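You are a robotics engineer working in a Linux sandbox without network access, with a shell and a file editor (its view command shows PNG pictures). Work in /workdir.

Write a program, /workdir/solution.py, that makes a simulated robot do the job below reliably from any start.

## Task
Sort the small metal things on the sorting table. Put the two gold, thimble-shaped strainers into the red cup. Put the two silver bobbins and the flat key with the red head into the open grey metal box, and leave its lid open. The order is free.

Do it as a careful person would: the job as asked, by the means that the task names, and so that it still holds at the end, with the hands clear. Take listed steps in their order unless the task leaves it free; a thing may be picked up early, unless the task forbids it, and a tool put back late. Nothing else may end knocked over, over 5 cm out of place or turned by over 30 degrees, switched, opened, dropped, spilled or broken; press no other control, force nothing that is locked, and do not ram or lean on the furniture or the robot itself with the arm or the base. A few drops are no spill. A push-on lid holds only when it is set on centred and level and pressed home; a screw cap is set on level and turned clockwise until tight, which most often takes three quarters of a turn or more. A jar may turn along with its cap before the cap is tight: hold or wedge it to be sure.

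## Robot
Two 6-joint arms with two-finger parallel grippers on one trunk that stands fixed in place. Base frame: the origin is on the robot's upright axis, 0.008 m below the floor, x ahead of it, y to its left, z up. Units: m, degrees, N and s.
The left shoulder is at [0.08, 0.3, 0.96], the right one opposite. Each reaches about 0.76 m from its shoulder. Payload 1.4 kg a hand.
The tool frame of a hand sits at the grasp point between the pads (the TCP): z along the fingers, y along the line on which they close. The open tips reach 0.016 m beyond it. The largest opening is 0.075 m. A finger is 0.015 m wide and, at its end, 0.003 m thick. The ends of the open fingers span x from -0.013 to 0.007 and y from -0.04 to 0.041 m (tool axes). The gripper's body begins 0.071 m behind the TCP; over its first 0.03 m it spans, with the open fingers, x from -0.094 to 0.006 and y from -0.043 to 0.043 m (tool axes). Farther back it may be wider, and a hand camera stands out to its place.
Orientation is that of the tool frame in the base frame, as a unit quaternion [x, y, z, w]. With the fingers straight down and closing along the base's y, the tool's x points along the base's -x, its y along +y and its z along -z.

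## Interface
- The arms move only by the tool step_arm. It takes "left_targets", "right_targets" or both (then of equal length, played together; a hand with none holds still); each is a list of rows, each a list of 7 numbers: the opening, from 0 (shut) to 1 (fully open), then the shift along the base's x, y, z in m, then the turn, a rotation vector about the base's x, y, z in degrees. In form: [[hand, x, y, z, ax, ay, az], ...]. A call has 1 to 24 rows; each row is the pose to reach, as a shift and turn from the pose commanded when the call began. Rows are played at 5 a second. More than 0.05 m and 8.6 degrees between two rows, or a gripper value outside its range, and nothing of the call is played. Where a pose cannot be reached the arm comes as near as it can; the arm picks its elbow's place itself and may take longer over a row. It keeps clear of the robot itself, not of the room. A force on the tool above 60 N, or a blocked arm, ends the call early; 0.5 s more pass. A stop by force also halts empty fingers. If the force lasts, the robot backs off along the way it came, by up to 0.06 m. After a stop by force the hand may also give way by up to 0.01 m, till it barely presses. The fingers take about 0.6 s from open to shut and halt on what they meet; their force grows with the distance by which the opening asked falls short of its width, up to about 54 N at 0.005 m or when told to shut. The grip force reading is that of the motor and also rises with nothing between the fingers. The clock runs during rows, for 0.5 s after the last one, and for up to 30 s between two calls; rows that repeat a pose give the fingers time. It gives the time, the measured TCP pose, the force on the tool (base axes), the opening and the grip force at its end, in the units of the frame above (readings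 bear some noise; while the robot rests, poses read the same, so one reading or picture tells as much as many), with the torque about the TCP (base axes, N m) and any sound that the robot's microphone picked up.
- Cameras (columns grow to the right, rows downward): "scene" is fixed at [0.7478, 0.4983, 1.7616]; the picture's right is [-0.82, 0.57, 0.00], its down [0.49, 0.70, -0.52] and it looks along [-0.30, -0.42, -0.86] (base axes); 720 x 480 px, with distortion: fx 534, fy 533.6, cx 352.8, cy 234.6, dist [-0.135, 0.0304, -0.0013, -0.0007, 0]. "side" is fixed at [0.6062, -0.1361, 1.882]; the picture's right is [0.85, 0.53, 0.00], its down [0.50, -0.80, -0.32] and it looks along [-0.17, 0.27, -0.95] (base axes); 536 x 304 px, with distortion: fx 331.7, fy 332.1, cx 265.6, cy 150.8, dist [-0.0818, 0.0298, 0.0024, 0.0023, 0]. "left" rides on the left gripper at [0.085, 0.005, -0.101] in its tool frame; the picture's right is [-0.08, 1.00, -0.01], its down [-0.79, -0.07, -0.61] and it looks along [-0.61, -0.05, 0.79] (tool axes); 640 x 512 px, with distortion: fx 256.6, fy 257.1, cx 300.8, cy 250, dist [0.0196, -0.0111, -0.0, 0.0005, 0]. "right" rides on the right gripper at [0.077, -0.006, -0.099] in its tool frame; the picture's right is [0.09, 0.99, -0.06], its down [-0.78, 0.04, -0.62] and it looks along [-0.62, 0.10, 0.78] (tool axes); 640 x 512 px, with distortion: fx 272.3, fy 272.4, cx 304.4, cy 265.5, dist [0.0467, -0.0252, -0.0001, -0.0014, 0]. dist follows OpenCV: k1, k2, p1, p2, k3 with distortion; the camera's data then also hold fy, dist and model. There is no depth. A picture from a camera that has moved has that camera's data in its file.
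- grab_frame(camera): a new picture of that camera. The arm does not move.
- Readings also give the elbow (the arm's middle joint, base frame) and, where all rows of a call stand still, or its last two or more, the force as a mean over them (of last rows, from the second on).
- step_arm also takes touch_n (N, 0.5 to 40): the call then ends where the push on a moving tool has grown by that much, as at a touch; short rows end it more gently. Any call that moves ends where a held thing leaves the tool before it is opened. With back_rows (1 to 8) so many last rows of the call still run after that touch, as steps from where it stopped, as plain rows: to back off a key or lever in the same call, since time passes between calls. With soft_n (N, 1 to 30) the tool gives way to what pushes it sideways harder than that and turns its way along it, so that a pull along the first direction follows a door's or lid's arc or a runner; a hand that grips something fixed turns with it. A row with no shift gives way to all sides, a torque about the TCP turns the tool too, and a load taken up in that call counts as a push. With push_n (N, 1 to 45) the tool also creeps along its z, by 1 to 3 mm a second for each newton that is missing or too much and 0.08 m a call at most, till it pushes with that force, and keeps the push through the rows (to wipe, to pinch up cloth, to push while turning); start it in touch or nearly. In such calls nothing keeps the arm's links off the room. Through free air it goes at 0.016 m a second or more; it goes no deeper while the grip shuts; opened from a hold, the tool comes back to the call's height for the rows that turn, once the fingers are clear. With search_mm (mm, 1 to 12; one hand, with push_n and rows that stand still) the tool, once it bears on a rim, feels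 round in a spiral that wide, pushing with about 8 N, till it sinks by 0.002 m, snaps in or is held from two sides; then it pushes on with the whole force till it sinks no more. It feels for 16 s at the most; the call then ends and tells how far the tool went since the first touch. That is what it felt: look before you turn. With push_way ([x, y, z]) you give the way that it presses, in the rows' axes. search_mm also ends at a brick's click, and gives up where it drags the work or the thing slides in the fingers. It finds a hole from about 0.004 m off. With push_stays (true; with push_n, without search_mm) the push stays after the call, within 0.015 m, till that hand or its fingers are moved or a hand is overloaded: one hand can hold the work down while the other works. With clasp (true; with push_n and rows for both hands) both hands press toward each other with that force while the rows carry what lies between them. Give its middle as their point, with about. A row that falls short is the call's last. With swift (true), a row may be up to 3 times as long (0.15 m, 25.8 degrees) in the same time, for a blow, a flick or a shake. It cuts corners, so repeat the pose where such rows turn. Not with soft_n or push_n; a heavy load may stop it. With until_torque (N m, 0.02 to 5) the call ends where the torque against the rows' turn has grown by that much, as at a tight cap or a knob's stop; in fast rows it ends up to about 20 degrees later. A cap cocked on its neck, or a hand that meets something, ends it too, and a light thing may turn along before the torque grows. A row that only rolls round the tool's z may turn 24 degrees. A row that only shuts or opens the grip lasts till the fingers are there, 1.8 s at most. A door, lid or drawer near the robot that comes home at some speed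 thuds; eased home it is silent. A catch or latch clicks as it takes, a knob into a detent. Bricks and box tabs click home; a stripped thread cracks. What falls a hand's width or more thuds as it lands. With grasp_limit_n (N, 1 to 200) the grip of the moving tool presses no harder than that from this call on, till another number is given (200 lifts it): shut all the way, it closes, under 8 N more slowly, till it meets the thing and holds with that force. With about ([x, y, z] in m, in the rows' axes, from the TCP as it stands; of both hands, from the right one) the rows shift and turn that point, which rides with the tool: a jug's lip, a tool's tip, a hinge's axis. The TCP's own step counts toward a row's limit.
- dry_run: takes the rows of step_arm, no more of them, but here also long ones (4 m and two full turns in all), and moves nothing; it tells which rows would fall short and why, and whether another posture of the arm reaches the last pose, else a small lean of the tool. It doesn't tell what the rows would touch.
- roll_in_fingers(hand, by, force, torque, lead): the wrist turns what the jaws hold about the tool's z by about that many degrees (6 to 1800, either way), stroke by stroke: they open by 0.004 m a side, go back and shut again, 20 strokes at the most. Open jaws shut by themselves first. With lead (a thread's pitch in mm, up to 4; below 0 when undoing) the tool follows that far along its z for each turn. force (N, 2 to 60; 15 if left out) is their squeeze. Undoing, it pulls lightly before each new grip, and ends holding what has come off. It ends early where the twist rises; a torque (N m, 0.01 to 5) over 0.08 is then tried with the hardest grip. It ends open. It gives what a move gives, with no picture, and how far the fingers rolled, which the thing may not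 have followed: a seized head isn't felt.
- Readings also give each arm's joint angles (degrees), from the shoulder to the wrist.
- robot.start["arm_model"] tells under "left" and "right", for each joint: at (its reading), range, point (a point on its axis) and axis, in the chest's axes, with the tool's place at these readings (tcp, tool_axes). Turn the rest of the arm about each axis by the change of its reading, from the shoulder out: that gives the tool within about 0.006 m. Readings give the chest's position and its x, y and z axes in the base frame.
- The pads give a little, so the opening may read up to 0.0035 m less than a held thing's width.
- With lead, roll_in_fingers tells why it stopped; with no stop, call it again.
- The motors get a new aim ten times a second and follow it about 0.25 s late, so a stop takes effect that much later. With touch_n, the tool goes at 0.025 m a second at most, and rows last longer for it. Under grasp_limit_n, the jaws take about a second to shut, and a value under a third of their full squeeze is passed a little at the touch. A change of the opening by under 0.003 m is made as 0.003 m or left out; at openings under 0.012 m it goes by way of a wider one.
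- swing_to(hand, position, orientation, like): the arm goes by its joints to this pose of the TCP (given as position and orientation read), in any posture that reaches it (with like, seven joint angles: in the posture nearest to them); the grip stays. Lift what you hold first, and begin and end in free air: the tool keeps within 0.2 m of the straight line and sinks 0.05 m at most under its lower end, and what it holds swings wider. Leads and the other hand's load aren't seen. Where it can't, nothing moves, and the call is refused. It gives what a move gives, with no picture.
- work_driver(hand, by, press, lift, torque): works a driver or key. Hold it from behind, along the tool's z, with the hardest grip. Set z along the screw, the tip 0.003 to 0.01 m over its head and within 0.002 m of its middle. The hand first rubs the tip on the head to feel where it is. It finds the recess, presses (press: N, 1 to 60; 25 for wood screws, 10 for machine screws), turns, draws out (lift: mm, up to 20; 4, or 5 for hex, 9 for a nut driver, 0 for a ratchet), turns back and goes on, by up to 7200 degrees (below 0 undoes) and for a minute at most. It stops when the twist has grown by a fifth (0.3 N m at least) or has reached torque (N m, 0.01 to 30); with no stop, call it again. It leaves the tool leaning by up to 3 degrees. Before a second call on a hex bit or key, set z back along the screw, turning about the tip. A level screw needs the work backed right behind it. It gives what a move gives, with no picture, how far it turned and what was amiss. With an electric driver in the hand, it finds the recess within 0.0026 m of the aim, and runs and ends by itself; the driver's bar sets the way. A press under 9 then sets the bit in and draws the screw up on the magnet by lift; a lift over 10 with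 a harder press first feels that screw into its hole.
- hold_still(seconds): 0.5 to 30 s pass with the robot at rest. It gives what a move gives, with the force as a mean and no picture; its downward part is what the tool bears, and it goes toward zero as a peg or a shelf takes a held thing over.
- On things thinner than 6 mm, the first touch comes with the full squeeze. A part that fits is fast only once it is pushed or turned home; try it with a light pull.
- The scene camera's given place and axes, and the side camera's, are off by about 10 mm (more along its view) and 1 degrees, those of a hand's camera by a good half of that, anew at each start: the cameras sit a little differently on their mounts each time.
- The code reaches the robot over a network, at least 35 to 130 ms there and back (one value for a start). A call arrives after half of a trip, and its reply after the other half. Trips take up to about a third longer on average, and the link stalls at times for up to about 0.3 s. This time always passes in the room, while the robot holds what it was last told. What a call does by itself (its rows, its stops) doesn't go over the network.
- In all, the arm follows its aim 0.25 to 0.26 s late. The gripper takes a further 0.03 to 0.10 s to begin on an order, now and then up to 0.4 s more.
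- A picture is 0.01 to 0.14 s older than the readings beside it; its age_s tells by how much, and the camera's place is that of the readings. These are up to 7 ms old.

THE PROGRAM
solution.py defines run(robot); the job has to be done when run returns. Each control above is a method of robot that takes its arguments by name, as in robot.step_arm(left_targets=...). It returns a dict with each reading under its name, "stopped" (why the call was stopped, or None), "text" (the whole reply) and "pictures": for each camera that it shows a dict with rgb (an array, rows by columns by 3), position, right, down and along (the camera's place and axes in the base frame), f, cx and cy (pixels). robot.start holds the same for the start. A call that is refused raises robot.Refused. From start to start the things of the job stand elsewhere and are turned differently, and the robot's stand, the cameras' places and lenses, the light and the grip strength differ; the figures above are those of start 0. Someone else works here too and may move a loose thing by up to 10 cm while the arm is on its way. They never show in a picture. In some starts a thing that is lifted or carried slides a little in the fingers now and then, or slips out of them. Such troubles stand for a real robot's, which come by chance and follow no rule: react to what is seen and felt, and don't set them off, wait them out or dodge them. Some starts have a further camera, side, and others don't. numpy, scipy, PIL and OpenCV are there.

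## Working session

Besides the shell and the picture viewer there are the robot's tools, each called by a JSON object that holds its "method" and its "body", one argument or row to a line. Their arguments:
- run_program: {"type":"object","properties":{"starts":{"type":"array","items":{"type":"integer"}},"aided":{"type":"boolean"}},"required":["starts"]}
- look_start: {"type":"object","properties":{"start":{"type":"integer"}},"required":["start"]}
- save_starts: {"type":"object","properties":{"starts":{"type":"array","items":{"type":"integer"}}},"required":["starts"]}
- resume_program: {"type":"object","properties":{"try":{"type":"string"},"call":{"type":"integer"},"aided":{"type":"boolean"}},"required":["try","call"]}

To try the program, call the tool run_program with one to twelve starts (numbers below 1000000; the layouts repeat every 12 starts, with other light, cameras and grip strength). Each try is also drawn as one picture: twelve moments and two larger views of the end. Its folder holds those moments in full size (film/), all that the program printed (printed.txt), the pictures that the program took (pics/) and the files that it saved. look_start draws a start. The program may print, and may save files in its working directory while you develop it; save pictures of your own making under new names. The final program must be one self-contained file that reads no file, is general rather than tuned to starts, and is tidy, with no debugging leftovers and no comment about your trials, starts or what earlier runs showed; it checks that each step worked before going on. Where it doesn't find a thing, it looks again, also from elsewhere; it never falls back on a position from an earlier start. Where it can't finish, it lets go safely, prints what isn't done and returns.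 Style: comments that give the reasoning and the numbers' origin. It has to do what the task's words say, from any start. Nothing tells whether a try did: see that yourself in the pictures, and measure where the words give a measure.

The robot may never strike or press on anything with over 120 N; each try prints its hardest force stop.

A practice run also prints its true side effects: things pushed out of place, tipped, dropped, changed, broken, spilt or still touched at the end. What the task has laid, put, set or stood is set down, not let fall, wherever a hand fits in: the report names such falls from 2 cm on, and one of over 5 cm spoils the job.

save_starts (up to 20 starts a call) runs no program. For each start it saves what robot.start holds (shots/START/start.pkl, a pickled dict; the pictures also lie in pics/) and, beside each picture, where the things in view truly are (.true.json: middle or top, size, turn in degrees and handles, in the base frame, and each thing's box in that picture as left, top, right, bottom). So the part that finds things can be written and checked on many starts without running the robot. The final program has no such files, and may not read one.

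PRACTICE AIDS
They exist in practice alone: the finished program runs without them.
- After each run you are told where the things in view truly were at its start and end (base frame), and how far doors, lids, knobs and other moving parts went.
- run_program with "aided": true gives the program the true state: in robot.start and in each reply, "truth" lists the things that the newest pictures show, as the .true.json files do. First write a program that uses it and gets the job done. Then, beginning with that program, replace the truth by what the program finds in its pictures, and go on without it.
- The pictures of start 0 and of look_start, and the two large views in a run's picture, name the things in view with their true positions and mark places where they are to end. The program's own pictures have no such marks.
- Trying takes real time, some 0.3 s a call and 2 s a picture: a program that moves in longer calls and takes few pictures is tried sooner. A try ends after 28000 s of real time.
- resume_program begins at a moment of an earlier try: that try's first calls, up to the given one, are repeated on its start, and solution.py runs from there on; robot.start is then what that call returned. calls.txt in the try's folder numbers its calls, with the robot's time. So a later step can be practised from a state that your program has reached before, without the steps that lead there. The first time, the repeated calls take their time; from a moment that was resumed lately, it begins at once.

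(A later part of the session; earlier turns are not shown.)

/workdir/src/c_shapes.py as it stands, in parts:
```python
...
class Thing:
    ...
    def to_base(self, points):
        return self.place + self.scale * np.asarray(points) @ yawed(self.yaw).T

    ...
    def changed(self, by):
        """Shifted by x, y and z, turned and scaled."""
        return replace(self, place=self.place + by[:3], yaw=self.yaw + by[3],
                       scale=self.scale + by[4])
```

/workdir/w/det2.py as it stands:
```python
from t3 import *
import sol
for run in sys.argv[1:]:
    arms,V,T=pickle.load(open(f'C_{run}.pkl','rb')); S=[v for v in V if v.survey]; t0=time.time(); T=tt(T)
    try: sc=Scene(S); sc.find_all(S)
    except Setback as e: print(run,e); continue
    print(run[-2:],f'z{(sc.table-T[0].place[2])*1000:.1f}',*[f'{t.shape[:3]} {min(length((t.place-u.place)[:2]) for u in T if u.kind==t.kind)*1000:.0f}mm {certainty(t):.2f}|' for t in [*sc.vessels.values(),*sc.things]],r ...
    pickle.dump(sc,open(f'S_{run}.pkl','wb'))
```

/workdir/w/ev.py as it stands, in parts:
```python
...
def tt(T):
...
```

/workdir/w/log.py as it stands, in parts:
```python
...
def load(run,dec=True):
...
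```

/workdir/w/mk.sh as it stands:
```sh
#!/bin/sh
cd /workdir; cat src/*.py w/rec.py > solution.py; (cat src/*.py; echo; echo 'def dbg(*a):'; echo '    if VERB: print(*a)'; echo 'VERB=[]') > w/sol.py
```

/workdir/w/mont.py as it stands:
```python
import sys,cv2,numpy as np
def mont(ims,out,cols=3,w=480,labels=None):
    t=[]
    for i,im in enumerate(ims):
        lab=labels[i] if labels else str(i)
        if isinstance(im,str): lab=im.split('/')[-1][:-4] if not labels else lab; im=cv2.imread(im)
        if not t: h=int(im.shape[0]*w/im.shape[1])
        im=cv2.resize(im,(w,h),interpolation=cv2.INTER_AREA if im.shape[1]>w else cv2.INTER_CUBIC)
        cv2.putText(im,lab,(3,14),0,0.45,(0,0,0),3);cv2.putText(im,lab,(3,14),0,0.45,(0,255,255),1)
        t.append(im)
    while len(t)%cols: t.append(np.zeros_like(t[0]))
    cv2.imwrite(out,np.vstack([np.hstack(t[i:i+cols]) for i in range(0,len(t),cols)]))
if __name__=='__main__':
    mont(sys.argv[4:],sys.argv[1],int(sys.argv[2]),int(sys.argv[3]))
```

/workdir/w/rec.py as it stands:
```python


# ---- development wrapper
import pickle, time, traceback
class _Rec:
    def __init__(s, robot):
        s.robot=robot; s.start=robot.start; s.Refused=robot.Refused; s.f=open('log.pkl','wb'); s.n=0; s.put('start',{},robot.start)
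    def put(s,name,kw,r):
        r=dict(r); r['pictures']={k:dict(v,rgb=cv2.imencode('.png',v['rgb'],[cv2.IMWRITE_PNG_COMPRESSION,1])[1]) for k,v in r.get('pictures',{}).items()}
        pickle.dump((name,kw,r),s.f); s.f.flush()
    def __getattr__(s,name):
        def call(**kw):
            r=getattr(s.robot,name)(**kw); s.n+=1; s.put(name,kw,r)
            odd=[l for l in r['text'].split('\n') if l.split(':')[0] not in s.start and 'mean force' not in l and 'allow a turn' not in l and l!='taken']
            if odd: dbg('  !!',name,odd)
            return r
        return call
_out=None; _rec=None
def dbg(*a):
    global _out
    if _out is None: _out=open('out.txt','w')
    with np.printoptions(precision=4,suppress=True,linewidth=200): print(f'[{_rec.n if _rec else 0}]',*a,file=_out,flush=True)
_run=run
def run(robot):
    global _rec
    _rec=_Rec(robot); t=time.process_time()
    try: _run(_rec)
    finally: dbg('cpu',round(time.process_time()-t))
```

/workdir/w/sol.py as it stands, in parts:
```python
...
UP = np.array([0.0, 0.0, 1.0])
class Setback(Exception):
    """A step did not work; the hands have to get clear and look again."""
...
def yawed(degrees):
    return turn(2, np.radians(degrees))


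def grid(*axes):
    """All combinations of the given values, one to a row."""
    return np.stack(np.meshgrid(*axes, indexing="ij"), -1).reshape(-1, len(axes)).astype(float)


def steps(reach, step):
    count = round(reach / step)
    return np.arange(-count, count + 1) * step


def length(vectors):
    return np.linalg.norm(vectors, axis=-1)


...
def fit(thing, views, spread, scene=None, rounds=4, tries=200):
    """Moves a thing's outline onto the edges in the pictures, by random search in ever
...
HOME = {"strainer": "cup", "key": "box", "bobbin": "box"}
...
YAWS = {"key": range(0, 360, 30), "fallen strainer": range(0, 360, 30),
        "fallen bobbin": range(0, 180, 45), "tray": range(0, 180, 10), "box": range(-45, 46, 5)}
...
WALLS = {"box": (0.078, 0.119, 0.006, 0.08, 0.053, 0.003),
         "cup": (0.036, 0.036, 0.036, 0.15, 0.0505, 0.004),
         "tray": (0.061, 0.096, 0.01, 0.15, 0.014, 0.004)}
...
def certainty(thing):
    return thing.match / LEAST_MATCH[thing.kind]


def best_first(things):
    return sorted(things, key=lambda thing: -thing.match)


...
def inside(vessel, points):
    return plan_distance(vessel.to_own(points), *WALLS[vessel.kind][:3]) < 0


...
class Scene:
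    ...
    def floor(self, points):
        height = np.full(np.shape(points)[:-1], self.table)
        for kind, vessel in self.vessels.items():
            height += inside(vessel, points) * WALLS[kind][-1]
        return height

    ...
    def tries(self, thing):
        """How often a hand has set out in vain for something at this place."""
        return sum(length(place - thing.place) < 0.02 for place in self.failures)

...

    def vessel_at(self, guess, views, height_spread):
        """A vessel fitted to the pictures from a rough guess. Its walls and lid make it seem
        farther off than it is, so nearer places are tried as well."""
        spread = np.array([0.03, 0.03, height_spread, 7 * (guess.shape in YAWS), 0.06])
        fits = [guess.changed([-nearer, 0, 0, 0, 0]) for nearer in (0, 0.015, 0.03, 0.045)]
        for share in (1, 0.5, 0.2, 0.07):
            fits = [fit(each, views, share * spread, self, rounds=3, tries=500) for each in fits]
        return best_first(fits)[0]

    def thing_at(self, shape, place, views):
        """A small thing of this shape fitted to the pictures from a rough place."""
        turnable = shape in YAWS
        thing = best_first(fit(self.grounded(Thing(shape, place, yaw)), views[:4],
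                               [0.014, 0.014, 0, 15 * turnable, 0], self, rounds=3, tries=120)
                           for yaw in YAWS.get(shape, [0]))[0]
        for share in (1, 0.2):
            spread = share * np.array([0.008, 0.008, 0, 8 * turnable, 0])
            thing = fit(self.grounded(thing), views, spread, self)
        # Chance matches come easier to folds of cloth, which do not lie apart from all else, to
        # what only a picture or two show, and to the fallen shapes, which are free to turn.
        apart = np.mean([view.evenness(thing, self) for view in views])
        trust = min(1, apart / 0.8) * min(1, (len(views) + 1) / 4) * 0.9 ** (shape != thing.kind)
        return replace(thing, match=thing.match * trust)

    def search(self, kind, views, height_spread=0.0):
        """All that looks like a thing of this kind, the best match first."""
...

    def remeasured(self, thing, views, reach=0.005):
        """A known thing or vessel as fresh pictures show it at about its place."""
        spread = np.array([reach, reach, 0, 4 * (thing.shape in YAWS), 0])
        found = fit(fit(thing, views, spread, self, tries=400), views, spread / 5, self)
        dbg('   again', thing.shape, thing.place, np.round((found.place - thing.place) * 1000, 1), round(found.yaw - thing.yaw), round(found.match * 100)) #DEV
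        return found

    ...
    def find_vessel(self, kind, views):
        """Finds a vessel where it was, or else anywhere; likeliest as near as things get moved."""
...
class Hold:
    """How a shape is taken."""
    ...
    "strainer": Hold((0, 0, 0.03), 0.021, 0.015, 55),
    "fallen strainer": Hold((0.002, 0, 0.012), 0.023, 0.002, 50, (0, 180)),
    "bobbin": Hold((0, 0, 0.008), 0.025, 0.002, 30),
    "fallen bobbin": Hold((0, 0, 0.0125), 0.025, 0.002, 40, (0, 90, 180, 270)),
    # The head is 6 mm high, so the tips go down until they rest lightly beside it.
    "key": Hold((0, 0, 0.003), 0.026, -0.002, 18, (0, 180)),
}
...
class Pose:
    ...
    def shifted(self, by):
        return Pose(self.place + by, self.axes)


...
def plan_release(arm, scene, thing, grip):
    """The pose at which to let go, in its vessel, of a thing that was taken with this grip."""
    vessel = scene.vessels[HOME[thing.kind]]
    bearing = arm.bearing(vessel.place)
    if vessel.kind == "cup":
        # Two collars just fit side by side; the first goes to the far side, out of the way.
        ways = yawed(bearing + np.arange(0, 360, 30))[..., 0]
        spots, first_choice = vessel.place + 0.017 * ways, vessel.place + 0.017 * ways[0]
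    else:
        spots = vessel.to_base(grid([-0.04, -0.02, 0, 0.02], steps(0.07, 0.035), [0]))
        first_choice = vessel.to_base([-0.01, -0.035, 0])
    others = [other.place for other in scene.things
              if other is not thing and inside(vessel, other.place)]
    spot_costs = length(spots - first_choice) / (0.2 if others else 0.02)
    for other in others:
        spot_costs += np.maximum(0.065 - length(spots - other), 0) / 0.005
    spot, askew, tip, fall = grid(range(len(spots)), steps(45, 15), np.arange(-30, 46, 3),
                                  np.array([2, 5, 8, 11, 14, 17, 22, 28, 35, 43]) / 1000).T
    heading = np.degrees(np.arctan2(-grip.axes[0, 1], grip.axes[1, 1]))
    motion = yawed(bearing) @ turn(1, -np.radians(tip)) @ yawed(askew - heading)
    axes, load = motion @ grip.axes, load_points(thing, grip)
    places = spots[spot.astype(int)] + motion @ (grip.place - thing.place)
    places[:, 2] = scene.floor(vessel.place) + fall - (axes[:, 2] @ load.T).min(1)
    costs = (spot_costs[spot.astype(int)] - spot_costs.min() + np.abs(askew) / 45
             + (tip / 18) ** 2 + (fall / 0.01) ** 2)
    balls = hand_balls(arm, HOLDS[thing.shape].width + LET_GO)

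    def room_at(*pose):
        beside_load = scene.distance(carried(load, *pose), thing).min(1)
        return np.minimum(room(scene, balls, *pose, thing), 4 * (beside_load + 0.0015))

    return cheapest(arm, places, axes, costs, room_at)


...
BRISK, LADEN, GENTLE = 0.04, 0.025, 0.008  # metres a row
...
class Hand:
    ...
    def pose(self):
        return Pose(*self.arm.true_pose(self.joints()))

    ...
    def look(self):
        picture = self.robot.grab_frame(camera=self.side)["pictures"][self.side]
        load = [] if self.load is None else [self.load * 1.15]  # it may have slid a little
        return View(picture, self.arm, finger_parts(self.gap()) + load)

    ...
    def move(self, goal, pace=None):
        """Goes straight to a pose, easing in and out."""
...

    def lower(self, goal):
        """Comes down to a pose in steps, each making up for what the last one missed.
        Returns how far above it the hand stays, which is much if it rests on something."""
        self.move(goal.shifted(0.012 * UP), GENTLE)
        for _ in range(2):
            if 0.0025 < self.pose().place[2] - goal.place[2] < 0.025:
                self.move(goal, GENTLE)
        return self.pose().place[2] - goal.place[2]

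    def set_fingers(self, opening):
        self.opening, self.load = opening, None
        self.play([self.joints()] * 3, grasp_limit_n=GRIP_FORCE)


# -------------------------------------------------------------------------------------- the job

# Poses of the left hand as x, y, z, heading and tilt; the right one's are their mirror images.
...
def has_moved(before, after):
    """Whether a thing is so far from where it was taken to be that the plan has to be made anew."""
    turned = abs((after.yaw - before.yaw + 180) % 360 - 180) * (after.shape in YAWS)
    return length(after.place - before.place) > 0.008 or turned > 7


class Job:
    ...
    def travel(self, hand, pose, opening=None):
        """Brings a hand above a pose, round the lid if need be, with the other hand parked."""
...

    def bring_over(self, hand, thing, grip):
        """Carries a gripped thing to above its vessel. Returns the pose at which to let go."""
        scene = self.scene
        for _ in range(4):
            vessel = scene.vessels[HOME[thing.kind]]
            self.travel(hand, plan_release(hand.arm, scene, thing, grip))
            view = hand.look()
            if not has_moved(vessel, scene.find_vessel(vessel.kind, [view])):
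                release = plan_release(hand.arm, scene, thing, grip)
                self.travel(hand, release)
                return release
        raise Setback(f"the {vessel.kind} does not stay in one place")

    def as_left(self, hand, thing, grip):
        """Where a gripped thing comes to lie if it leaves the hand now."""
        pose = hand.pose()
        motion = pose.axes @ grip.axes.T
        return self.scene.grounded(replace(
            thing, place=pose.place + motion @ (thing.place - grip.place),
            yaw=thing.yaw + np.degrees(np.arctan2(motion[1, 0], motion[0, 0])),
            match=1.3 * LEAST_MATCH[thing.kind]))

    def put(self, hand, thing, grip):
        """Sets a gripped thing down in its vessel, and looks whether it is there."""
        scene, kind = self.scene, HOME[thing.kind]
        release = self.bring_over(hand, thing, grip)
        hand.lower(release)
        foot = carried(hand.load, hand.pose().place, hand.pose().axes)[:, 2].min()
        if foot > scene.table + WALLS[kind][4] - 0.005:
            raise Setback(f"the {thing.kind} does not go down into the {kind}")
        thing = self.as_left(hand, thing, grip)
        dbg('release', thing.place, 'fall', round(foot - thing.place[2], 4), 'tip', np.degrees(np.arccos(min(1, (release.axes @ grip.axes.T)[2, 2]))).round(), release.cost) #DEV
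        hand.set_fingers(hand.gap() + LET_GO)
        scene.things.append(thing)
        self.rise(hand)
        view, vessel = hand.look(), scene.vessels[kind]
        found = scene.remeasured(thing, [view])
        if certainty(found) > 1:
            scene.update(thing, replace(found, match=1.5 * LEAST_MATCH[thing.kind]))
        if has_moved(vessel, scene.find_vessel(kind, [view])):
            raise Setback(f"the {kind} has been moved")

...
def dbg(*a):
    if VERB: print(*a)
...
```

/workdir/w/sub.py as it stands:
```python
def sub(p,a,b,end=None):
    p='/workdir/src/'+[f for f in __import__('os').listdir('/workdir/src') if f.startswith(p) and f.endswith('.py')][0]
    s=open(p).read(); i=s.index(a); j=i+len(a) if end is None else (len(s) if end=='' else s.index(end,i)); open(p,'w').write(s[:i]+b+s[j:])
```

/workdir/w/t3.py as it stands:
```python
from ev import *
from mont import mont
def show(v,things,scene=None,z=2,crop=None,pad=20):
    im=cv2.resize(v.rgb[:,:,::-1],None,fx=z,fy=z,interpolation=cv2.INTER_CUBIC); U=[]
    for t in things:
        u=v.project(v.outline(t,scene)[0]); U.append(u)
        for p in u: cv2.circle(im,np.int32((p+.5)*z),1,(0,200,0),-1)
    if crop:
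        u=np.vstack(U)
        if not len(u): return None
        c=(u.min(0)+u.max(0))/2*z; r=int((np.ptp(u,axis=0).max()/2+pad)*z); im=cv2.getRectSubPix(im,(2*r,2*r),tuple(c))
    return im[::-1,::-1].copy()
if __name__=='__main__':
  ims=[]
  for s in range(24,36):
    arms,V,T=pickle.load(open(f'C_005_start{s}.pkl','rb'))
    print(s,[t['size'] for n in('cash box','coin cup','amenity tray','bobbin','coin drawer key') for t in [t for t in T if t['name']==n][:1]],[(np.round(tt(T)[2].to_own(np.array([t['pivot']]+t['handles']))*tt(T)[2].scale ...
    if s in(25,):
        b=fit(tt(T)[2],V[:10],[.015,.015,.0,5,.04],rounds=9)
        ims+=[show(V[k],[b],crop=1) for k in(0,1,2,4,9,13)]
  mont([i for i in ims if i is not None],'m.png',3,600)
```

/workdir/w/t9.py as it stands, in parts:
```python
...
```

```bash
cd /workdir/w && export OMP_NUM_THREADS=1 OPENBLAS_NUM_THREADS=1; cat > /tmp/e1.py <<'EOF'
import sys; sys.path.insert(0,'/workdir/w')
from sub import sub
sub('f','    def vessel_at(','''    def vessel_at(self, guess, views, height_spread):
        """A vessel fitted to the pictures from a rough guess. Its walls and lid make it seem
        farther off than it is, so nearer places are tried as well, each in three sizes."""
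        spread = np.array([0.03, 0.03, height_spread, 7 * (guess.shape in YAWS), 0.03])
        fits = [guess.changed(by) for by in grid([0, -0.02, -0.04], [0], [0], [0], steps(0.06, 0.06))]
        for share, kept in ((1, 9), (0.5, 9), (0.25, 6), (0.1, 3)):
            fits = best_first(fit(each, views, share * spread, self, rounds=3, tries=400)
                              for each in fits[:kept])
        return fits[0]

''','    def thing_at(')
EOF
python3 /tmp/e1.py; sh mk.sh; (python3 t9.py 005_start{24,25,26,27,28,29} > /tmp/d1.txt 2>&1 & python3 t9.py 005_start{30,31,32,33,34,35} > /tmp/d2.txt 2>&1; wait); cat /tmp/d1.txt /tmp/d2.txt
```

```text
24 | 1mm 0 s-1 0.31 (0.14) | 2mm -0 s-0 0.34 (0.12) | 0mm -0 s-1 0.33 (0.13) | 1mm 1 s-0 0.33 (0.11) | 1mm 0 s-1 0.24 (0.13) | 2mm 0 s-0 0.36 (0.11) 16
25 | 1mm -0 s0 0.35 (0.21) | 1mm -0 s0 0.36 (0.21) | 1mm -0 s0 0.36 (0.24) | 1mm 0 s0 0.33 (0.18) | 2mm -0 s-0 0.33 (0.16) | 2mm -0 s0 0.30 (0.20) 15
26 | 1mm 0 s0 0.30 (0.11) | 1mm 0 s0 0.31 (0.23) | 1mm -0 s0 0.28 (0.18) | 2mm 1 s-0 0.30 (0.14) | 2mm 0 s1 0.32 (0.23) | 1mm 0 s0 0.34 (0.13) 17
27 | 3mm -0 s-0 0.33 (0.10) | 3mm -0 s-0 0.28 (0.12) | 3mm -0 s-0 0.31 (0.16) | 3mm -0 s-0 0.31 (0.12) | 3mm 0 s-0 0.29 (0.21) | 3mm -0 s-0 0.30 (0.17) 15
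28 | 2mm 0 s-0 0.33 (0.21) | 1mm -0 s1 0.28 (0.19) | 2mm -0 s-1 0.28 (0.23) | 2mm -0 s-1 0.27 (0.13) | 1mm -0 s-0 0.30 (0.10) | 2mm -0 s0 0.30 (0.26) 16
29 | 1mm 0 s-1 0.31 (0.15) | 1mm 0 s-1 0.29 (0.23) | 1mm 0 s-1 0.27 (0.11) | 2mm -0 s-1 0.27 (0.09) | 2mm 0 s-1 0.27 (0.11) | 2mm 0 s-0 0.28 (0.15) 17
30 | 0mm -0 s-0 0.30 (0.12) | 0mm -0 s-0 0.33 (0.20) | 1mm -1 s-1 0.33 (0.11) | 1mm -0 s-1 0.34 (0.13) | 1mm -1 s-1 0.27 (0.16) | 1mm -0 s-1 0.33 (0.16) 16
31 | 3mm 0 s1 0.30 (0.15) | 3mm 0 s1 0.37 (0.17) | 3mm 0 s1 0.34 (0.17) | 3mm 0 s1 0.34 (0.17) | 36mm -0 s-1 0.24 (0.24) | 3mm 0 s1 0.35 (0.13) 20
32 | 0mm 0 s-0 0.30 (0.11) | 1mm 0 s-0 0.35 (0.16) | 2mm 1 s0 0.29 (0.13) | 1mm 1 s0 0.30 (0.15) | 1mm 0 s0 0.30 (0.15) | 1mm 1 s-0 0.35 (0.15) 19
33 | 1mm 1 s-0 0.33 (0.11) | 1mm 1 s0 0.30 (0.15) | 1mm 1 s-0 0.30 (0.13) | 1mm 1 s-0 0.31 (0.12) | 1mm 1 s-0 0.33 (0.16) | 1mm 0 s-0 0.30 (0.14) 18
34 | 1mm 0 s-0 0.37 (0.12) | 2mm 0 s-0 0.28 (0.14) | 2mm -0 s-0 0.33 (0.10) | 1mm 0 s-0 0.30 (0.12) | 1mm 0 s-1 0.31 (0.13) | 2mm -0 s0 0.29 (0.18) 16
35 | 1mm 0 s-1 0.31 (0.11) | 1mm 0 s-0 0.32 (0.17) | 1mm 0 s-1 0.31 (0.13) | 2mm 1 s-1 0.33 (0.11) | 1mm 1 s-1 0.33 (0.15) | 1mm 0 s-0 0.30 (0.11) 18
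```

```bash
cd /workdir/w && export OMP_NUM_THREADS=1 OPENBLAS_NUM_THREADS=1; cat > t9b.py <<'EOF'
from t3 import *
rng=np.random.default_rng(5)
for run in sys.argv[1:]:
    arms,V,T=pickle.load(open(f'C_{run}.pkl','rb')); S=[v for v in V if v.survey]; t0=time.time(); b=[t for t in tt(T) if t.kind=='box'][0]; sc=pickle.load(open(f'S_{run}.pkl','rb')); sc.vessels={}; out=run[-2:]; G=[]
    for k in range(14):
        U=S if k==0 else [S[i] for i in [*rng.choice(10,4,False),*(10+rng.choice(10,4,False))]]
        sc.search('box',U); f=best_first(sc.last)[0]; g=min(sc.guesses[:3],key=lambda g:length(g.place-b.place)); G.append([*(g.place-b.place)[:2]*1000,g.yaw-b.yaw])
        if length((f.place-b.place)[:2])>.005: out+=f' | {((f.place-b.place)[:2]*1000).round()} {f.yaw-b.yaw:.0f} s{(f.scale-b.scale)*100:.0f} {f.match:.2f} guess {np.round(G[-1])}'
    print(out,'guess range',np.min(G,0).round(),np.max(G,0).round(),round(time.time()-t0),flush=True)
EOF
(python3 t9b.py 005_start{24,25,26,27,28,29} > /tmp/d1.txt 2>&1 & python3 t9b.py 005_start{30,31,32,33,34,35} > /tmp/d2.txt 2>&1; wait); cat /tmp/d1.txt /tmp/d2.txt
```

```text
24 | [ -82. -763.] 1 s5 0.16 guess [33.  2.  3.] guess range [-7. -2. -2.] [41. 10.  8.] 34
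25 guess range [22. -6. -5.] [54.  6.  5.] 31
26 guess range [ 6. -3. -5.] [34.  9.  5.] 38
27 guess range [ 12. -11.  -1.] [20.  5. -1.] 34
28 guess range [ 9. -1. -2.] [41. 27.  3.] 35
29 guess range [20. -2. -4.] [56. 14.  6.] 39
30 guess range [25. -4.  0.] [41.  8. 10.] 36
31 | [4. 4.] 0 s1 0.25 guess [35.  9.  3.] guess range [ 3. -3. -7.] [43. 17.  8.] 38
32 guess range [ 6.  0. -4.] [18. 24.  6.] 39
33 guess range [22.  1. -3.] [46.  9.  7.] 42
34 guess range [29.  3.  1.] [53.  7.  6.] 32
35 guess range [10.  0. -2.] [46. 24.  8.] 40
```

```bash
cd /workdir/w && export OMP_NUM_THREADS=1 OPENBLAS_NUM_THREADS=1; cat > /tmp/e1.py <<'EOF'
import sys; sys.path.insert(0,'/workdir/w')
from sub import sub
sub('f','        fits = [guess.changed(by) for by in grid(','''        changes = grid(steps(0.03, 0.015) - 0.03, [0], [0], [0], steps(0.06, 0.06))
        fits = [guess.changed(by) for by in changes]
        for share, kept in ((1, 15), (0.5, 12), (0.25, 6), (0.1, 3)):
''','            fits = best_first(fit(each')
EOF
python3 /tmp/e1.py; sh mk.sh; python3 det2.py 005_start29; python3 t8.py 006_start25 008_start{24,26,30,32,35}
```

```text
29 z-3.6 box 2mm 1.49| cup 3mm 1.67| tra 2mm 1.48| key 1mm 1.47| str 1mm 1.77| str 1mm 1.64| bob 1mm 1.57| bob 0mm 1.45| 20
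bobbin true [20, 23, 25, 26, 27, 27, 27, 28, 28, 28, 28, 29, 32, 33, 33, 35, 35, 36, 36, 37, 37, 38] err [2.2 3.9] false [ 5 10 12 14]
bobbin in box true [9, 9, 15, 17, 18, 19, 19, 20, 21, 21, 22, 22, 23, 23, 23, 24, 24, 25, 26, 29, 32, 32, 33, 34] err [ 2.2 11.6] false [ 4 10 13 18]
bobbin in tray true [16, 21, 22, 27, 27, 28, 28, 28, 30, 30, 30, 31, 31, 31, 31, 31, 32, 32, 32, 33, 33, 33, 33, 33, 33, 33, 33, 34, 34, 34, 34, 35, 35, 35, 36, 36, 36, 36, 37, 38, 39, 41] err [ 2.5 11.8] false [ 6 12 17 21]
box true [18, 20, 22, 24, 24, 24, 24, 25, 26, 26, 26, 27, 27, 27, 28, 29, 29, 29, 30, 30, 30, 31, 31, 31, 31, 31, 31, 31, 31, 31, 32, 32, 32, 32, 32, 33, 33, 33, 36, 36, 37, 37, 37, 37, 38, 38, 38, 38, 38, 38, 40] err [ 2.4 12.3] false [11 19 23 32]
cup true [30, 31, 33, 33, 34, 35, 36, 37, 42, 43, 46, 47, 47, 47, 47, 48, 48, 48, 49, 50, 51, 51, 52, 52, 52, 53, 54] err [ 3.1 11.7] false [ 8 14 19 22]
key true [36, 41, 42, 42, 44, 44, 44, 45, 45, 45, 45, 45, 45, 46, 46, 47, 47, 47, 50, 51] err [2.  6.3] false [ 8 14 17 20]
key in box true [41, 42, 42, 43, 44, 44, 44, 44, 45, 48, 49] err [2.3 3.7] false [ 6 14 16 22]
strainer true [41, 42, 42, 42, 42, 42, 42, 43, 43, 46, 46, 46, 48, 50, 51, 51] err [3.3 6.2] false [ 8 14 22 27]
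strainer in cup true [0, 0, 0, 0, 16, 20, 21, 23, 25, 25, 26, 28, 28, 29, 29, 29, 30, 30, 30, 30, 31, 32, 32, 33, 34] err [ 3.6 13.1] false [ 2 12 13 20]
strainer in tray true [23, 24, 25, 25, 26, 28, 28, 29, 30, 30, 30, 30, 31, 32, 32, 32, 33, 34, 34, 34, 34, 35, 35, 36, 36, 36, 36, 37, 37, 37, 37, 38, 38, 38, 38, 38, 39, 41, 43] err [2.2 5.7] false [ 9 16 20 23]
```

```bash
cd /workdir/w && export OMP_NUM_THREADS=1 OPENBLAS_NUM_THREADS=1; cat pl.py; cat rep.py; cat log.py ev.py
```

```text
from t3 import *
for run in sys.argv[1:]:
    arms,V,T=pickle.load(open(f'C_{run}.pkl','rb')); sc=pickle.load(open(f'S_{run}.pkl','rb')); j=Job.__new__(Job); j.scene=sc; out=run[-2:]; t0=time.time()
    class H: pass
    j.hands=[]
    for a in arms.values(): h=H(); h.arm=a; h.side=a.side; j.hands.append(h)
    for t in j.waiting():
        try: h=j.choose_hand(t)
        except Setback as e: out+=' | FAIL '+t.shape; continue
        g=plan_grip(h.arm,sc,t); r=plan_release(h.arm,sc,t,g); tl=lambda R:int(np.degrees(np.arccos(min(1,abs(R[2,2]))))); m=r.axes@g.axes.T
        spot=r.place+m@(t.place-g.place); hold=HOLDS[t.shape]
        out+=f' | {t.shape[:3]} {h.side[0]} t{tl(g.axes)} roll{np.degrees(h.arm.joints_for(g.place,g.axes)[0][5]):.0f} c{room(sc,hand_balls(h.arm,hold.width+SPARE),g.place,g.axes,t)*1000:.0f}>t{tl(r.axes)} c{room(sc,hand_balls(h.arm,hold.width+LET_GO),r.place,r.axes,t)*1000:.0f} f{(carried(load_points(t,g),r.place,r.axes)[:,2].min()-sc.floor(spot))*1000:.0f}'
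        sc.update(t,replace(t,place=np.r_[spot[:2],sc.floor(spot)]))
    print(out,round(time.time()-t0))
import sys,glob,re
from ev import *
from log import load
for d in sorted(glob.glob(f'/workdir/runs/{sys.argv[1]}*')):
    run=d.split('/')[-1]; L=load(run,False); print('##',run); E=[]; last=None; pos={}
    for k,(n,kw,r) in enumerate(L):
        for h in SIDE:
            if h+'_position' in r: pos[h]=np.array(r[h+'_position'])
        if n!='step_arm' and r.get('truth'):
            T=tt(r['truth'])
            if last is None: last=T
            for t in T:
                same=[u for u in last if u.kind==t.kind]
                if not same or len(same)<len([u for u in T if u.kind==t.kind]): last=last+[t]; continue
                if min(length(u.place-t.place) for u in same)>.004:
                    gone=[u for u in same if min(length(u.place-w.place) for w in T if w.kind==t.kind)>.004] or same
                    u=min(gone,key=lambda u:length(u.place-t.place)); last=[t if w is u else w for w in last]
                    if t.kind in WALLS or (abs(t.place[2]-u.place[2])<.02 and length(t.place-u.place)<.15): E.append((k,f'MOVED {t.kind} {u.place[:2].round(2).tolist()} by {np.int32((t.place-u.place)*1000)} yaw {t.yaw-u.yaw:.0f}'))
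    for l in open(d+'/out.txt'):
        m=re.match(r'\[(\d+)\] *(.*)',l)
        if not m: continue
        k,s=int(m[1]),m[2]; N=[float(x) for x in re.findall(r'-?\d+\.?\d*(?:e-?\d+)?',s)]
        if s.startswith('gripped'): E.append((k,f'g {s.split("[")[0][8:]}{N[3]*1000:.0f} dz{N[6]*1000:.0f}'))
        elif s.startswith('release'): E.append((k,f'fall{N[3]*1000:.0f}'))
        elif s.startswith(('SETBACK','!!','cpu')): E.append((k,s[:150]))
        elif s.startswith('all'): E.append((k,f'ALL z{(N[0]-tt(L[0][2]["truth"])[0].place[2])*1000:.0f}' if k<60 and L[0][2].get('truth') else 'ALL'))
    print('; '.join(f'{k} {s}' for k,s in sorted(E,key=lambda e:e[0])))
import pickle,cv2,numpy as np
def load(run,dec=True):
    L=[]
    with open(f'/workdir/runs/{run}/log.pkl','rb') as f:
        while True:
            try: n,kw,r=pickle.load(f)
            except EOFError: break
            if dec:
                for p in r['pictures'].values(): p['rgb']=cv2.imdecode(p['rgb'],cv2.IMREAD_COLOR)
            L.append((n,kw,r))
    return L
import sys,time,pickle
from sol import *
np.set_printoptions(suppress=True,precision=1,linewidth=170)
NM={'inlet strainer':'strainer','bobbin':'bobbin','coin drawer key':'key','coin cup':'cup','amenity tray':'tray','cash box':'box'}
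def tt(T):
    out=[]
    for t in T:
        if t['name'] not in NM: continue
        k=NM[t['name']]; p=np.r_[t['centre'][:2],t['foot_top_z'][0]]; yaw=t['yaw']; sc=1
        if k=='key': p=p-yawed(yaw)[:,0]*.015
        if k in('box','tray'): yaw+=90
        if k=='box': sc=t['size'][0]/.25
        if k=='tray': sc=t['size'][0]/.2
        out.append(Thing(k,p,yaw,sc))
    return sorted(out,key=lambda t:(t.shape,t.place[2]))
if __name__=='__main__':
  for run in sys.argv[1:]:
    arms,V,T=pickle.load(open(f'C_{run}.pkl','rb')); T=tt(T); S=[v for v in V if v.survey]; t0=time.time()
    F=[fit(t,S,[.015,.015,.01,5*(t.shape in'key tray box'),.04*(t.shape in 'cup tray box')],rounds=9) for t in T]
    A=np.array([t.place for t in T]); B=np.array([t.place for t in F]); a=A[:,0]+1j*A[:,1]; b=B[:,0]+1j*B[:,1]
    r=((b-b.mean())*np.conj(a-a.mean())).sum(); r/=abs(r); e=(b-b.mean())-(a-a.mean())*r; dz=(B-A)[:,2]
    print(run[-2:],round(time.time()-t0),''.join(t.shape[:3]+' ' for t in T),(B-A).mean(0)*1000,'xy',abs(e)*1000,'z',(dz-np.median(dz))*1000,'m',np.int32([f.match*100 for f in F]),'sc',np.int32([round((f.scale-t.scale)*100) for f,t in zip(F,T) if t.shape in 'cup tray box']))
```

```bash
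cd /workdir/w && export OMP_NUM_THREADS=1 OPENBLAS_NUM_THREADS=1; cat > /tmp/e1.py <<'EOF'
import sys; sys.path.insert(0,'/workdir/w')
from sub import sub
sub('f','''            height += inside(vessel, points) * WALLS[kind][-1]
''','''            height = np.where(inside(vessel, points), vessel.place[2] + WALLS[kind][-1], height)
''')
sub('f','    def remeasured(','''    def remeasured(self, thing, views):
        """A known thing or vessel as fresh pictures show it at about its place. The cup stands so
        far out that the arm's height is unsure there; its known size tells how far down it is."""
        spread = np.array([0.005, 0.005, 0.004 * (thing.kind == "cup"), 4 * (thing.shape in YAWS), 0])
        found = thing.changed([0, 0, (self.table - thing.place[2]) * (thing.kind == "cup"), 0, 0])
        found = fit(fit(found, views, spread, self, tries=400), views, spread / 5, self)
''',"        dbg('   again'")
sub('g','''    "bobbin": Hold((0, 0, 0.008), 0.025, 0.002, 30),''','''    "bobbin": Hold((0, 0, 0.009), 0.025, 0.004, 30),''')
sub('g','''0.023, 0.002, 50''','''0.023, 0.004, 50''')
sub('g','''0.025, 0.002, 40''','''0.025, 0.004, 40''')
sub('g','''0.026, -0.002, 18''','''0.026, -0.001, 18''')
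sub('g','''    if vessel.kind == "cup":
        # Two collars''','''    others = [other.place for other in scene.things
              if other is not thing and inside(vessel, other.place)]
    if vessel.kind == "cup":
        # Two collars just fit side by side. They go left and right, as the arm is surer of its
        # swing than of its reach.
        angles = np.arange(0, 360, 30)
        spots = vessel.place + 0.017 * yawed(bearing + angles)[..., 0]
        spot_costs = 6 * np.cos(np.radians(angles)) ** 2
    else:
        spots = vessel.to_base(grid([-0.04, -0.02, 0, 0.02], steps(0.07, 0.035), [0]))
        spot_costs = length(spots - vessel.to_base([-0.01, -0.035, 0])) / 0.02
    if others:
        spot_costs = spot_costs / 10 + sum(np.maximum(0.065 - length(spots - other), 0) / 0.003
                                           for other in others)
''','    spot, askew, tip, fall =')
sub('h','    def lower(','''    def lower(self, goal):
        """Comes down to a pose in short steps, as only those end where they are aimed.
        Returns how far above it the hand stays, which is much if it rests on something."""
        self.move(goal.shifted(0.018 * UP), GENTLE)
        above, lost = self.pose().place[2] - goal.place[2], 0.0
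        for _ in range(4):
            # Friction swallows up to a centimetre of the way; if more is lost, the hand presses.
            if above < 0.0025 or lost > 0.012:
                break
            aim = max(above - 0.015, 0)
            self.move(goal.shifted(aim * UP), GENTLE)
            above = self.pose().place[2] - goal.place[2]
            lost += above - aim
        return above

''','    def set_fingers')
sub('i','    def bring_over(','''    def stays(self, vessel, view, tries):
        """Whether a close picture shows a vessel where it was. The cup is found anew in it; the
        box is grey like much else, so that one picture can do no more than confirm it."""
        if vessel.kind == "cup":
            return not has_moved(vessel, self.scene.find_vessel("cup", [view]))
        if certainty(self.scene.remeasured(vessel, [view])) < 0.8 - 0.3 * tries:
            raise Setback("the box is no longer where it was")
        return True

    def bring_over(self, hand, thing, grip):
        """Carries a gripped thing to above its vessel. Returns the pose at which to let go."""
        scene = self.scene
        for _ in range(4):
            vessel = scene.vessels[HOME[thing.kind]]
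            self.travel(hand, plan_release(hand.arm, scene, thing, grip))
            if self.stays(vessel, hand.look(), scene.tries(thing)):
                release = plan_release(hand.arm, scene, thing, grip)
                self.travel(hand, release)
                return release
        raise Setback(f"the {vessel.kind} does not stay in one place")

''','    def as_left')
sub('i','''        if has_moved(vessel, scene.find_vessel(kind, [view])):
''','''        if not self.stays(vessel, view, 0):
''')
sub('i','''    return length(after.place - before.place) > 0.008''','''    return length((after.place - before.place)[:2]) > 0.008''')
EOF
python3 /tmp/e1.py; sh mk.sh; python3 pl.py 005_start{24..35}
```

```text
24 | str l t50 roll-0 c10>t56 c5 f14 | str r t50 roll4 c10>t50 c5 f17 | key l t18 roll-24 c20>t18 c28 f2 | bob l t18 roll10 c10>t18 c27 f2 2
25 | str r t42 roll-2 c23>t42 c4 f14 | str l t45 roll-3 c14>t52 c8 f11 | key l t18 roll-52 c35>t18 c12 f2 | bob l t21 roll-3 c38>t21 c26 f2 | bob l t21 roll37 c9>t21 c14 f2 2
26 | str r t50 roll1 c12>t56 c6 f11 | str r t50 roll1 c8>t48 c5 f17 | bob l t14 roll1 c9>t14 c21 f2 | key l t42 roll-94 c7>t42 c14 f2 | bob l t14 roll0 c26>t14 c19 f2 3
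27 | str r t50 roll3 c11>t56 c6 f11 | str r t48 roll3 c15>t48 c4 f17 | key l t18 roll80 c9>t18 c34 f2 | bob l t26 roll1 c12>t26 c14 f2 | bob l t26 roll0 c20>t30 c9 f5 4
28 | str r t42 roll1 c22>t44 c3 f8 | str r t42 roll1 c28>t48 c7 f14 | key l t18 roll-26 c15>t18 c33 f2 | bob l t21 roll0 c33>t21 c28 f2 | bob l t21 roll19 c10>t27 c9 f2 3
29 | str r t39 roll5 c23>t39 c4 f14 | str r t39 roll5 c32>t45 c7 f14 | key l t18 roll91 c10>t18 c17 f2 | bob l t18 roll2 c48>t18 c23 f2 | bob l t18 roll2 c8>t18 c11 f2 3
30 | str r t48 roll-1 c11>t56 c6 f14 | bob l t24 roll-1 c38>t24 c26 f2 | key l t18 roll-80 c13>t18 c28 f2 | bob l t24 roll-1 c26>t27 c12 f2 1
31 | str l t45 roll0 c26>t50 c5 f8 | str l t45 roll0 c24>t42 c6 f17 | key l t26 roll20 c10>t26 c20 f2 | bob l t14 roll0 c10>t14 c24 f2 | bob l t14 roll1 c16>t18 c10 f2 3
32 | str l t50 roll3 c9>t56 c6 f14 | str r t48 roll-0 c11>t59 c5 f17 | key l t32 roll-72 c9>t32 c15 f2 | bob l t26 roll24 c9>t26 c25 f2 | bob l t14 roll3 c18>t18 c14 f2 3
33 | str r t36 roll1 c15>t33 c3 f5 | str r t36 roll1 c46>t32 c4 f11 | bob l t29 roll3 c29>t29 c23 f2 | key l t18 roll48 c28>t24 c22 f2 | bob l t29 roll4 c40>t36 c13 f2 3
34 | str r t50 roll0 c13>t59 c6 f17 | str r t50 roll-0 c9>t58 c8 f22 | bob l t29 roll1 c46>t29 c30 f2 | key l t18 roll92 c17>t24 c21 f2 | bob l t29 roll51 c11>t26 c10 f2 3
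35 | str l t54 roll-0 c14>t71 c4 f28 | str r t48 roll-2 c11>t69 c9 f43 | bob l t29 roll0 c9>t29 c22 f2 | key l t21 roll41 c9>t27 c20 f2 | bob l t36 roll-0 c16>t39 c10 f2 4
```

```bash
cd /workdir/w && export OMP_NUM_THREADS=1 OPENBLAS_NUM_THREADS=1; cat > /tmp/e1.py <<'EOF'
import sys; sys.path.insert(0,'/workdir/w')
from sub import sub
sub('g','''np.array([2, 5, 8, 11, 14, 17, 22, 28, 35, 43]) / 1000).T''','''np.arange(0.002, 0.043, 0.003)).T''')
sub('g','''Hold((0, 0, 0.03), 0.021''','''Hold((0, 0, 0.031), 0.021''')
sub('i','''        hand.lower(release)
''','''        rests = hand.lower(release) > 0.005
''')
sub('i','''        if foot > scene.table + WALLS[kind][4] - 0.005:
''','''        if rests and foot > scene.vessels[kind].place[2] + WALLS[kind][4] - 0.01:
''')
EOF
python3 /tmp/e1.py; sh mk.sh; python3 pl.py 005_start{32,34,35}; python3 rep.py 00 2>/dev/null | grep -o "^##.*\|[0-9]* MOVED [a-z]* [^;]*" | awk '{printf "%s; ", $0} END{print ""}' | cut -c1-3000
```

```text
32 | str l t50 roll3 c10>t56 c6 f14 | str r t48 roll-0 c12>t59 c6 f17 | key l t32 roll-72 c9>t32 c15 f2 | bob l t26 roll24 c9>t26 c34 f2 | bob l t14 roll3 c18>t18 c14 f2 3
34 | str r t50 roll0 c14>t57 c5 f14 | str r t50 roll-0 c10>t58 c7 f20 | bob l t29 roll1 c46>t29 c30 f2 | key l t18 roll92 c17>t24 c21 f2 | bob l t29 roll51 c11>t26 c10 f2 3
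35 | str l t54 roll-0 c15>t69 c5 f26 | str r t48 roll-2 c12>t63 c4 f23 | bob l t29 roll0 c9>t29 c22 f2 | key l t21 roll41 c9>t27 c20 f2 | bob l t36 roll-0 c16>t39 c10 f2 3
```

```bash
cd /workdir/w && export OMP_NUM_THREADS=1 OPENBLAS_NUM_THREADS=1; df -h /workdir | tail -1; du -sh /workdir/runs; for r in 005 006 008; do python3 rep.py $r 2>&1 | grep -o "^##.*\|[0-9]* MOVED [a-z]* [^;]*\|Error.*" | awk '{printf "%s; ", $0} END{print ""}' | cut -c1-2500; done
```

```text
/dev/vda        252G  4.1G   78G   6% /
1.4G	/workdir/runs
## 005_start24; 64 MOVED cup [0.68, 0.02] by [ -4 -51   0] yaw 0; ## 005_start25; ## 005_start26; ## 005_start27; 28 MOVED bobbin [0.51, 0.02] by [  6 -30   0] yaw 0; ## 005_start28; 64 MOVED strainer [0.54, -0.11] by [-17  73   0] yaw -3; ## 005_start29; ## 005_start30; 28 MOVED strainer [0.49, -0.03] by [ 14 -68   0] yaw 0; ## 005_start31; ## 005_start32; 69 MOVED strainer [0.49, -0.04] by [-3 61  0] yaw -3; 72 MOVED strainer [0.49, 0.03] by [-1 16  0] yaw 1; ## 005_start33; 69 MOVED cup [0.65, -0.17] by [34 49  0] yaw 0; ## 005_start34; ## 005_start35; 
## 006_start25; 112 MOVED strainer [0.44, -0.08] by [51 62  0] yaw 1; 188 MOVED key [0.55, 0.21] by [27 -2  0] yaw -1; 190 MOVED key [0.57, 0.2] by [-15   2  -7] yaw 0; 
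## 008_start24; 90 MOVED strainer [0.49, -0.16] by [29 41  0] yaw 1; ## 008_start26; 106 MOVED strainer [0.65, -0.01] by [-10   4  -8] yaw 1; 112 MOVED cup [0.66, -0.0] by [-8 -2  0] yaw -2; 112 MOVED strainer [0.67, -0.01] by [-7  2  0] yaw 0; 195 MOVED tray [0.49, -0.01] by [3 5 0] yaw -2; 197 MOVED bobbin [0.58, 0.18] by [ 7  1 -8] yaw 1; ## 008_start30; 87 MOVED strainer [0.72, -0.12] by [9 0 0] yaw -3; ## 008_start32; 145 MOVED key [0.54, 0.24] by [79 48  5] yaw -355; 147 MOVED key [0.62, 0.29] by [-55 -45  -8] yaw 356; 150 MOVED key [0.56, 0.25] by [40 27 14] yaw -358; 242 MOVED bobbin [0.54, 0.32] by [ 36 -35  -3] yaw -3; 244 MOVED bobbin [0.58, 0.28] by [-13  29  -6] yaw 2; 246 MOVED bobbin [0.56, 0.31] by [ 24 -17  10] yaw 0; 298 MOVED bobbin [0.54, 0.32] by [ 36 -33  -3] yaw -3; 300 MOVED bobbin [0.58, 0.29] by [-36  27  -7] yaw 2; 360 MOVED cup [0.68, 0.02] by [-4  1  0] yaw -1; 360 MOVED strainer [0.69, 0.02] by [-25   0  -2] yaw 3; ## 008_start35; 70 MOVED cup [0.75, -0.02] by [10  2  0] yaw -1; 106 MOVED strainer [0.77, -0.02] by [ 5  2 -1] yaw 1; 192 MOVED tray [0.58, -0.06] by [5 0 0] yaw -1; 230 MOVED bobbin [0.63, 0.17] by [-5 -5  0] yaw -6; 230 MOVED bobbin [0.77, 0.39] by [ -18 -148  -16] yaw 4; 230 MOVED box [0.65, 0.21] by [ 0 -7  0] yaw -6; 230 MOVED key [0.63, 0.25] by [ 3 -6  0] yaw -6; 232 MOVED bobbin [0.75, 0.24] by [-4 18 -5] yaw -14; 
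```

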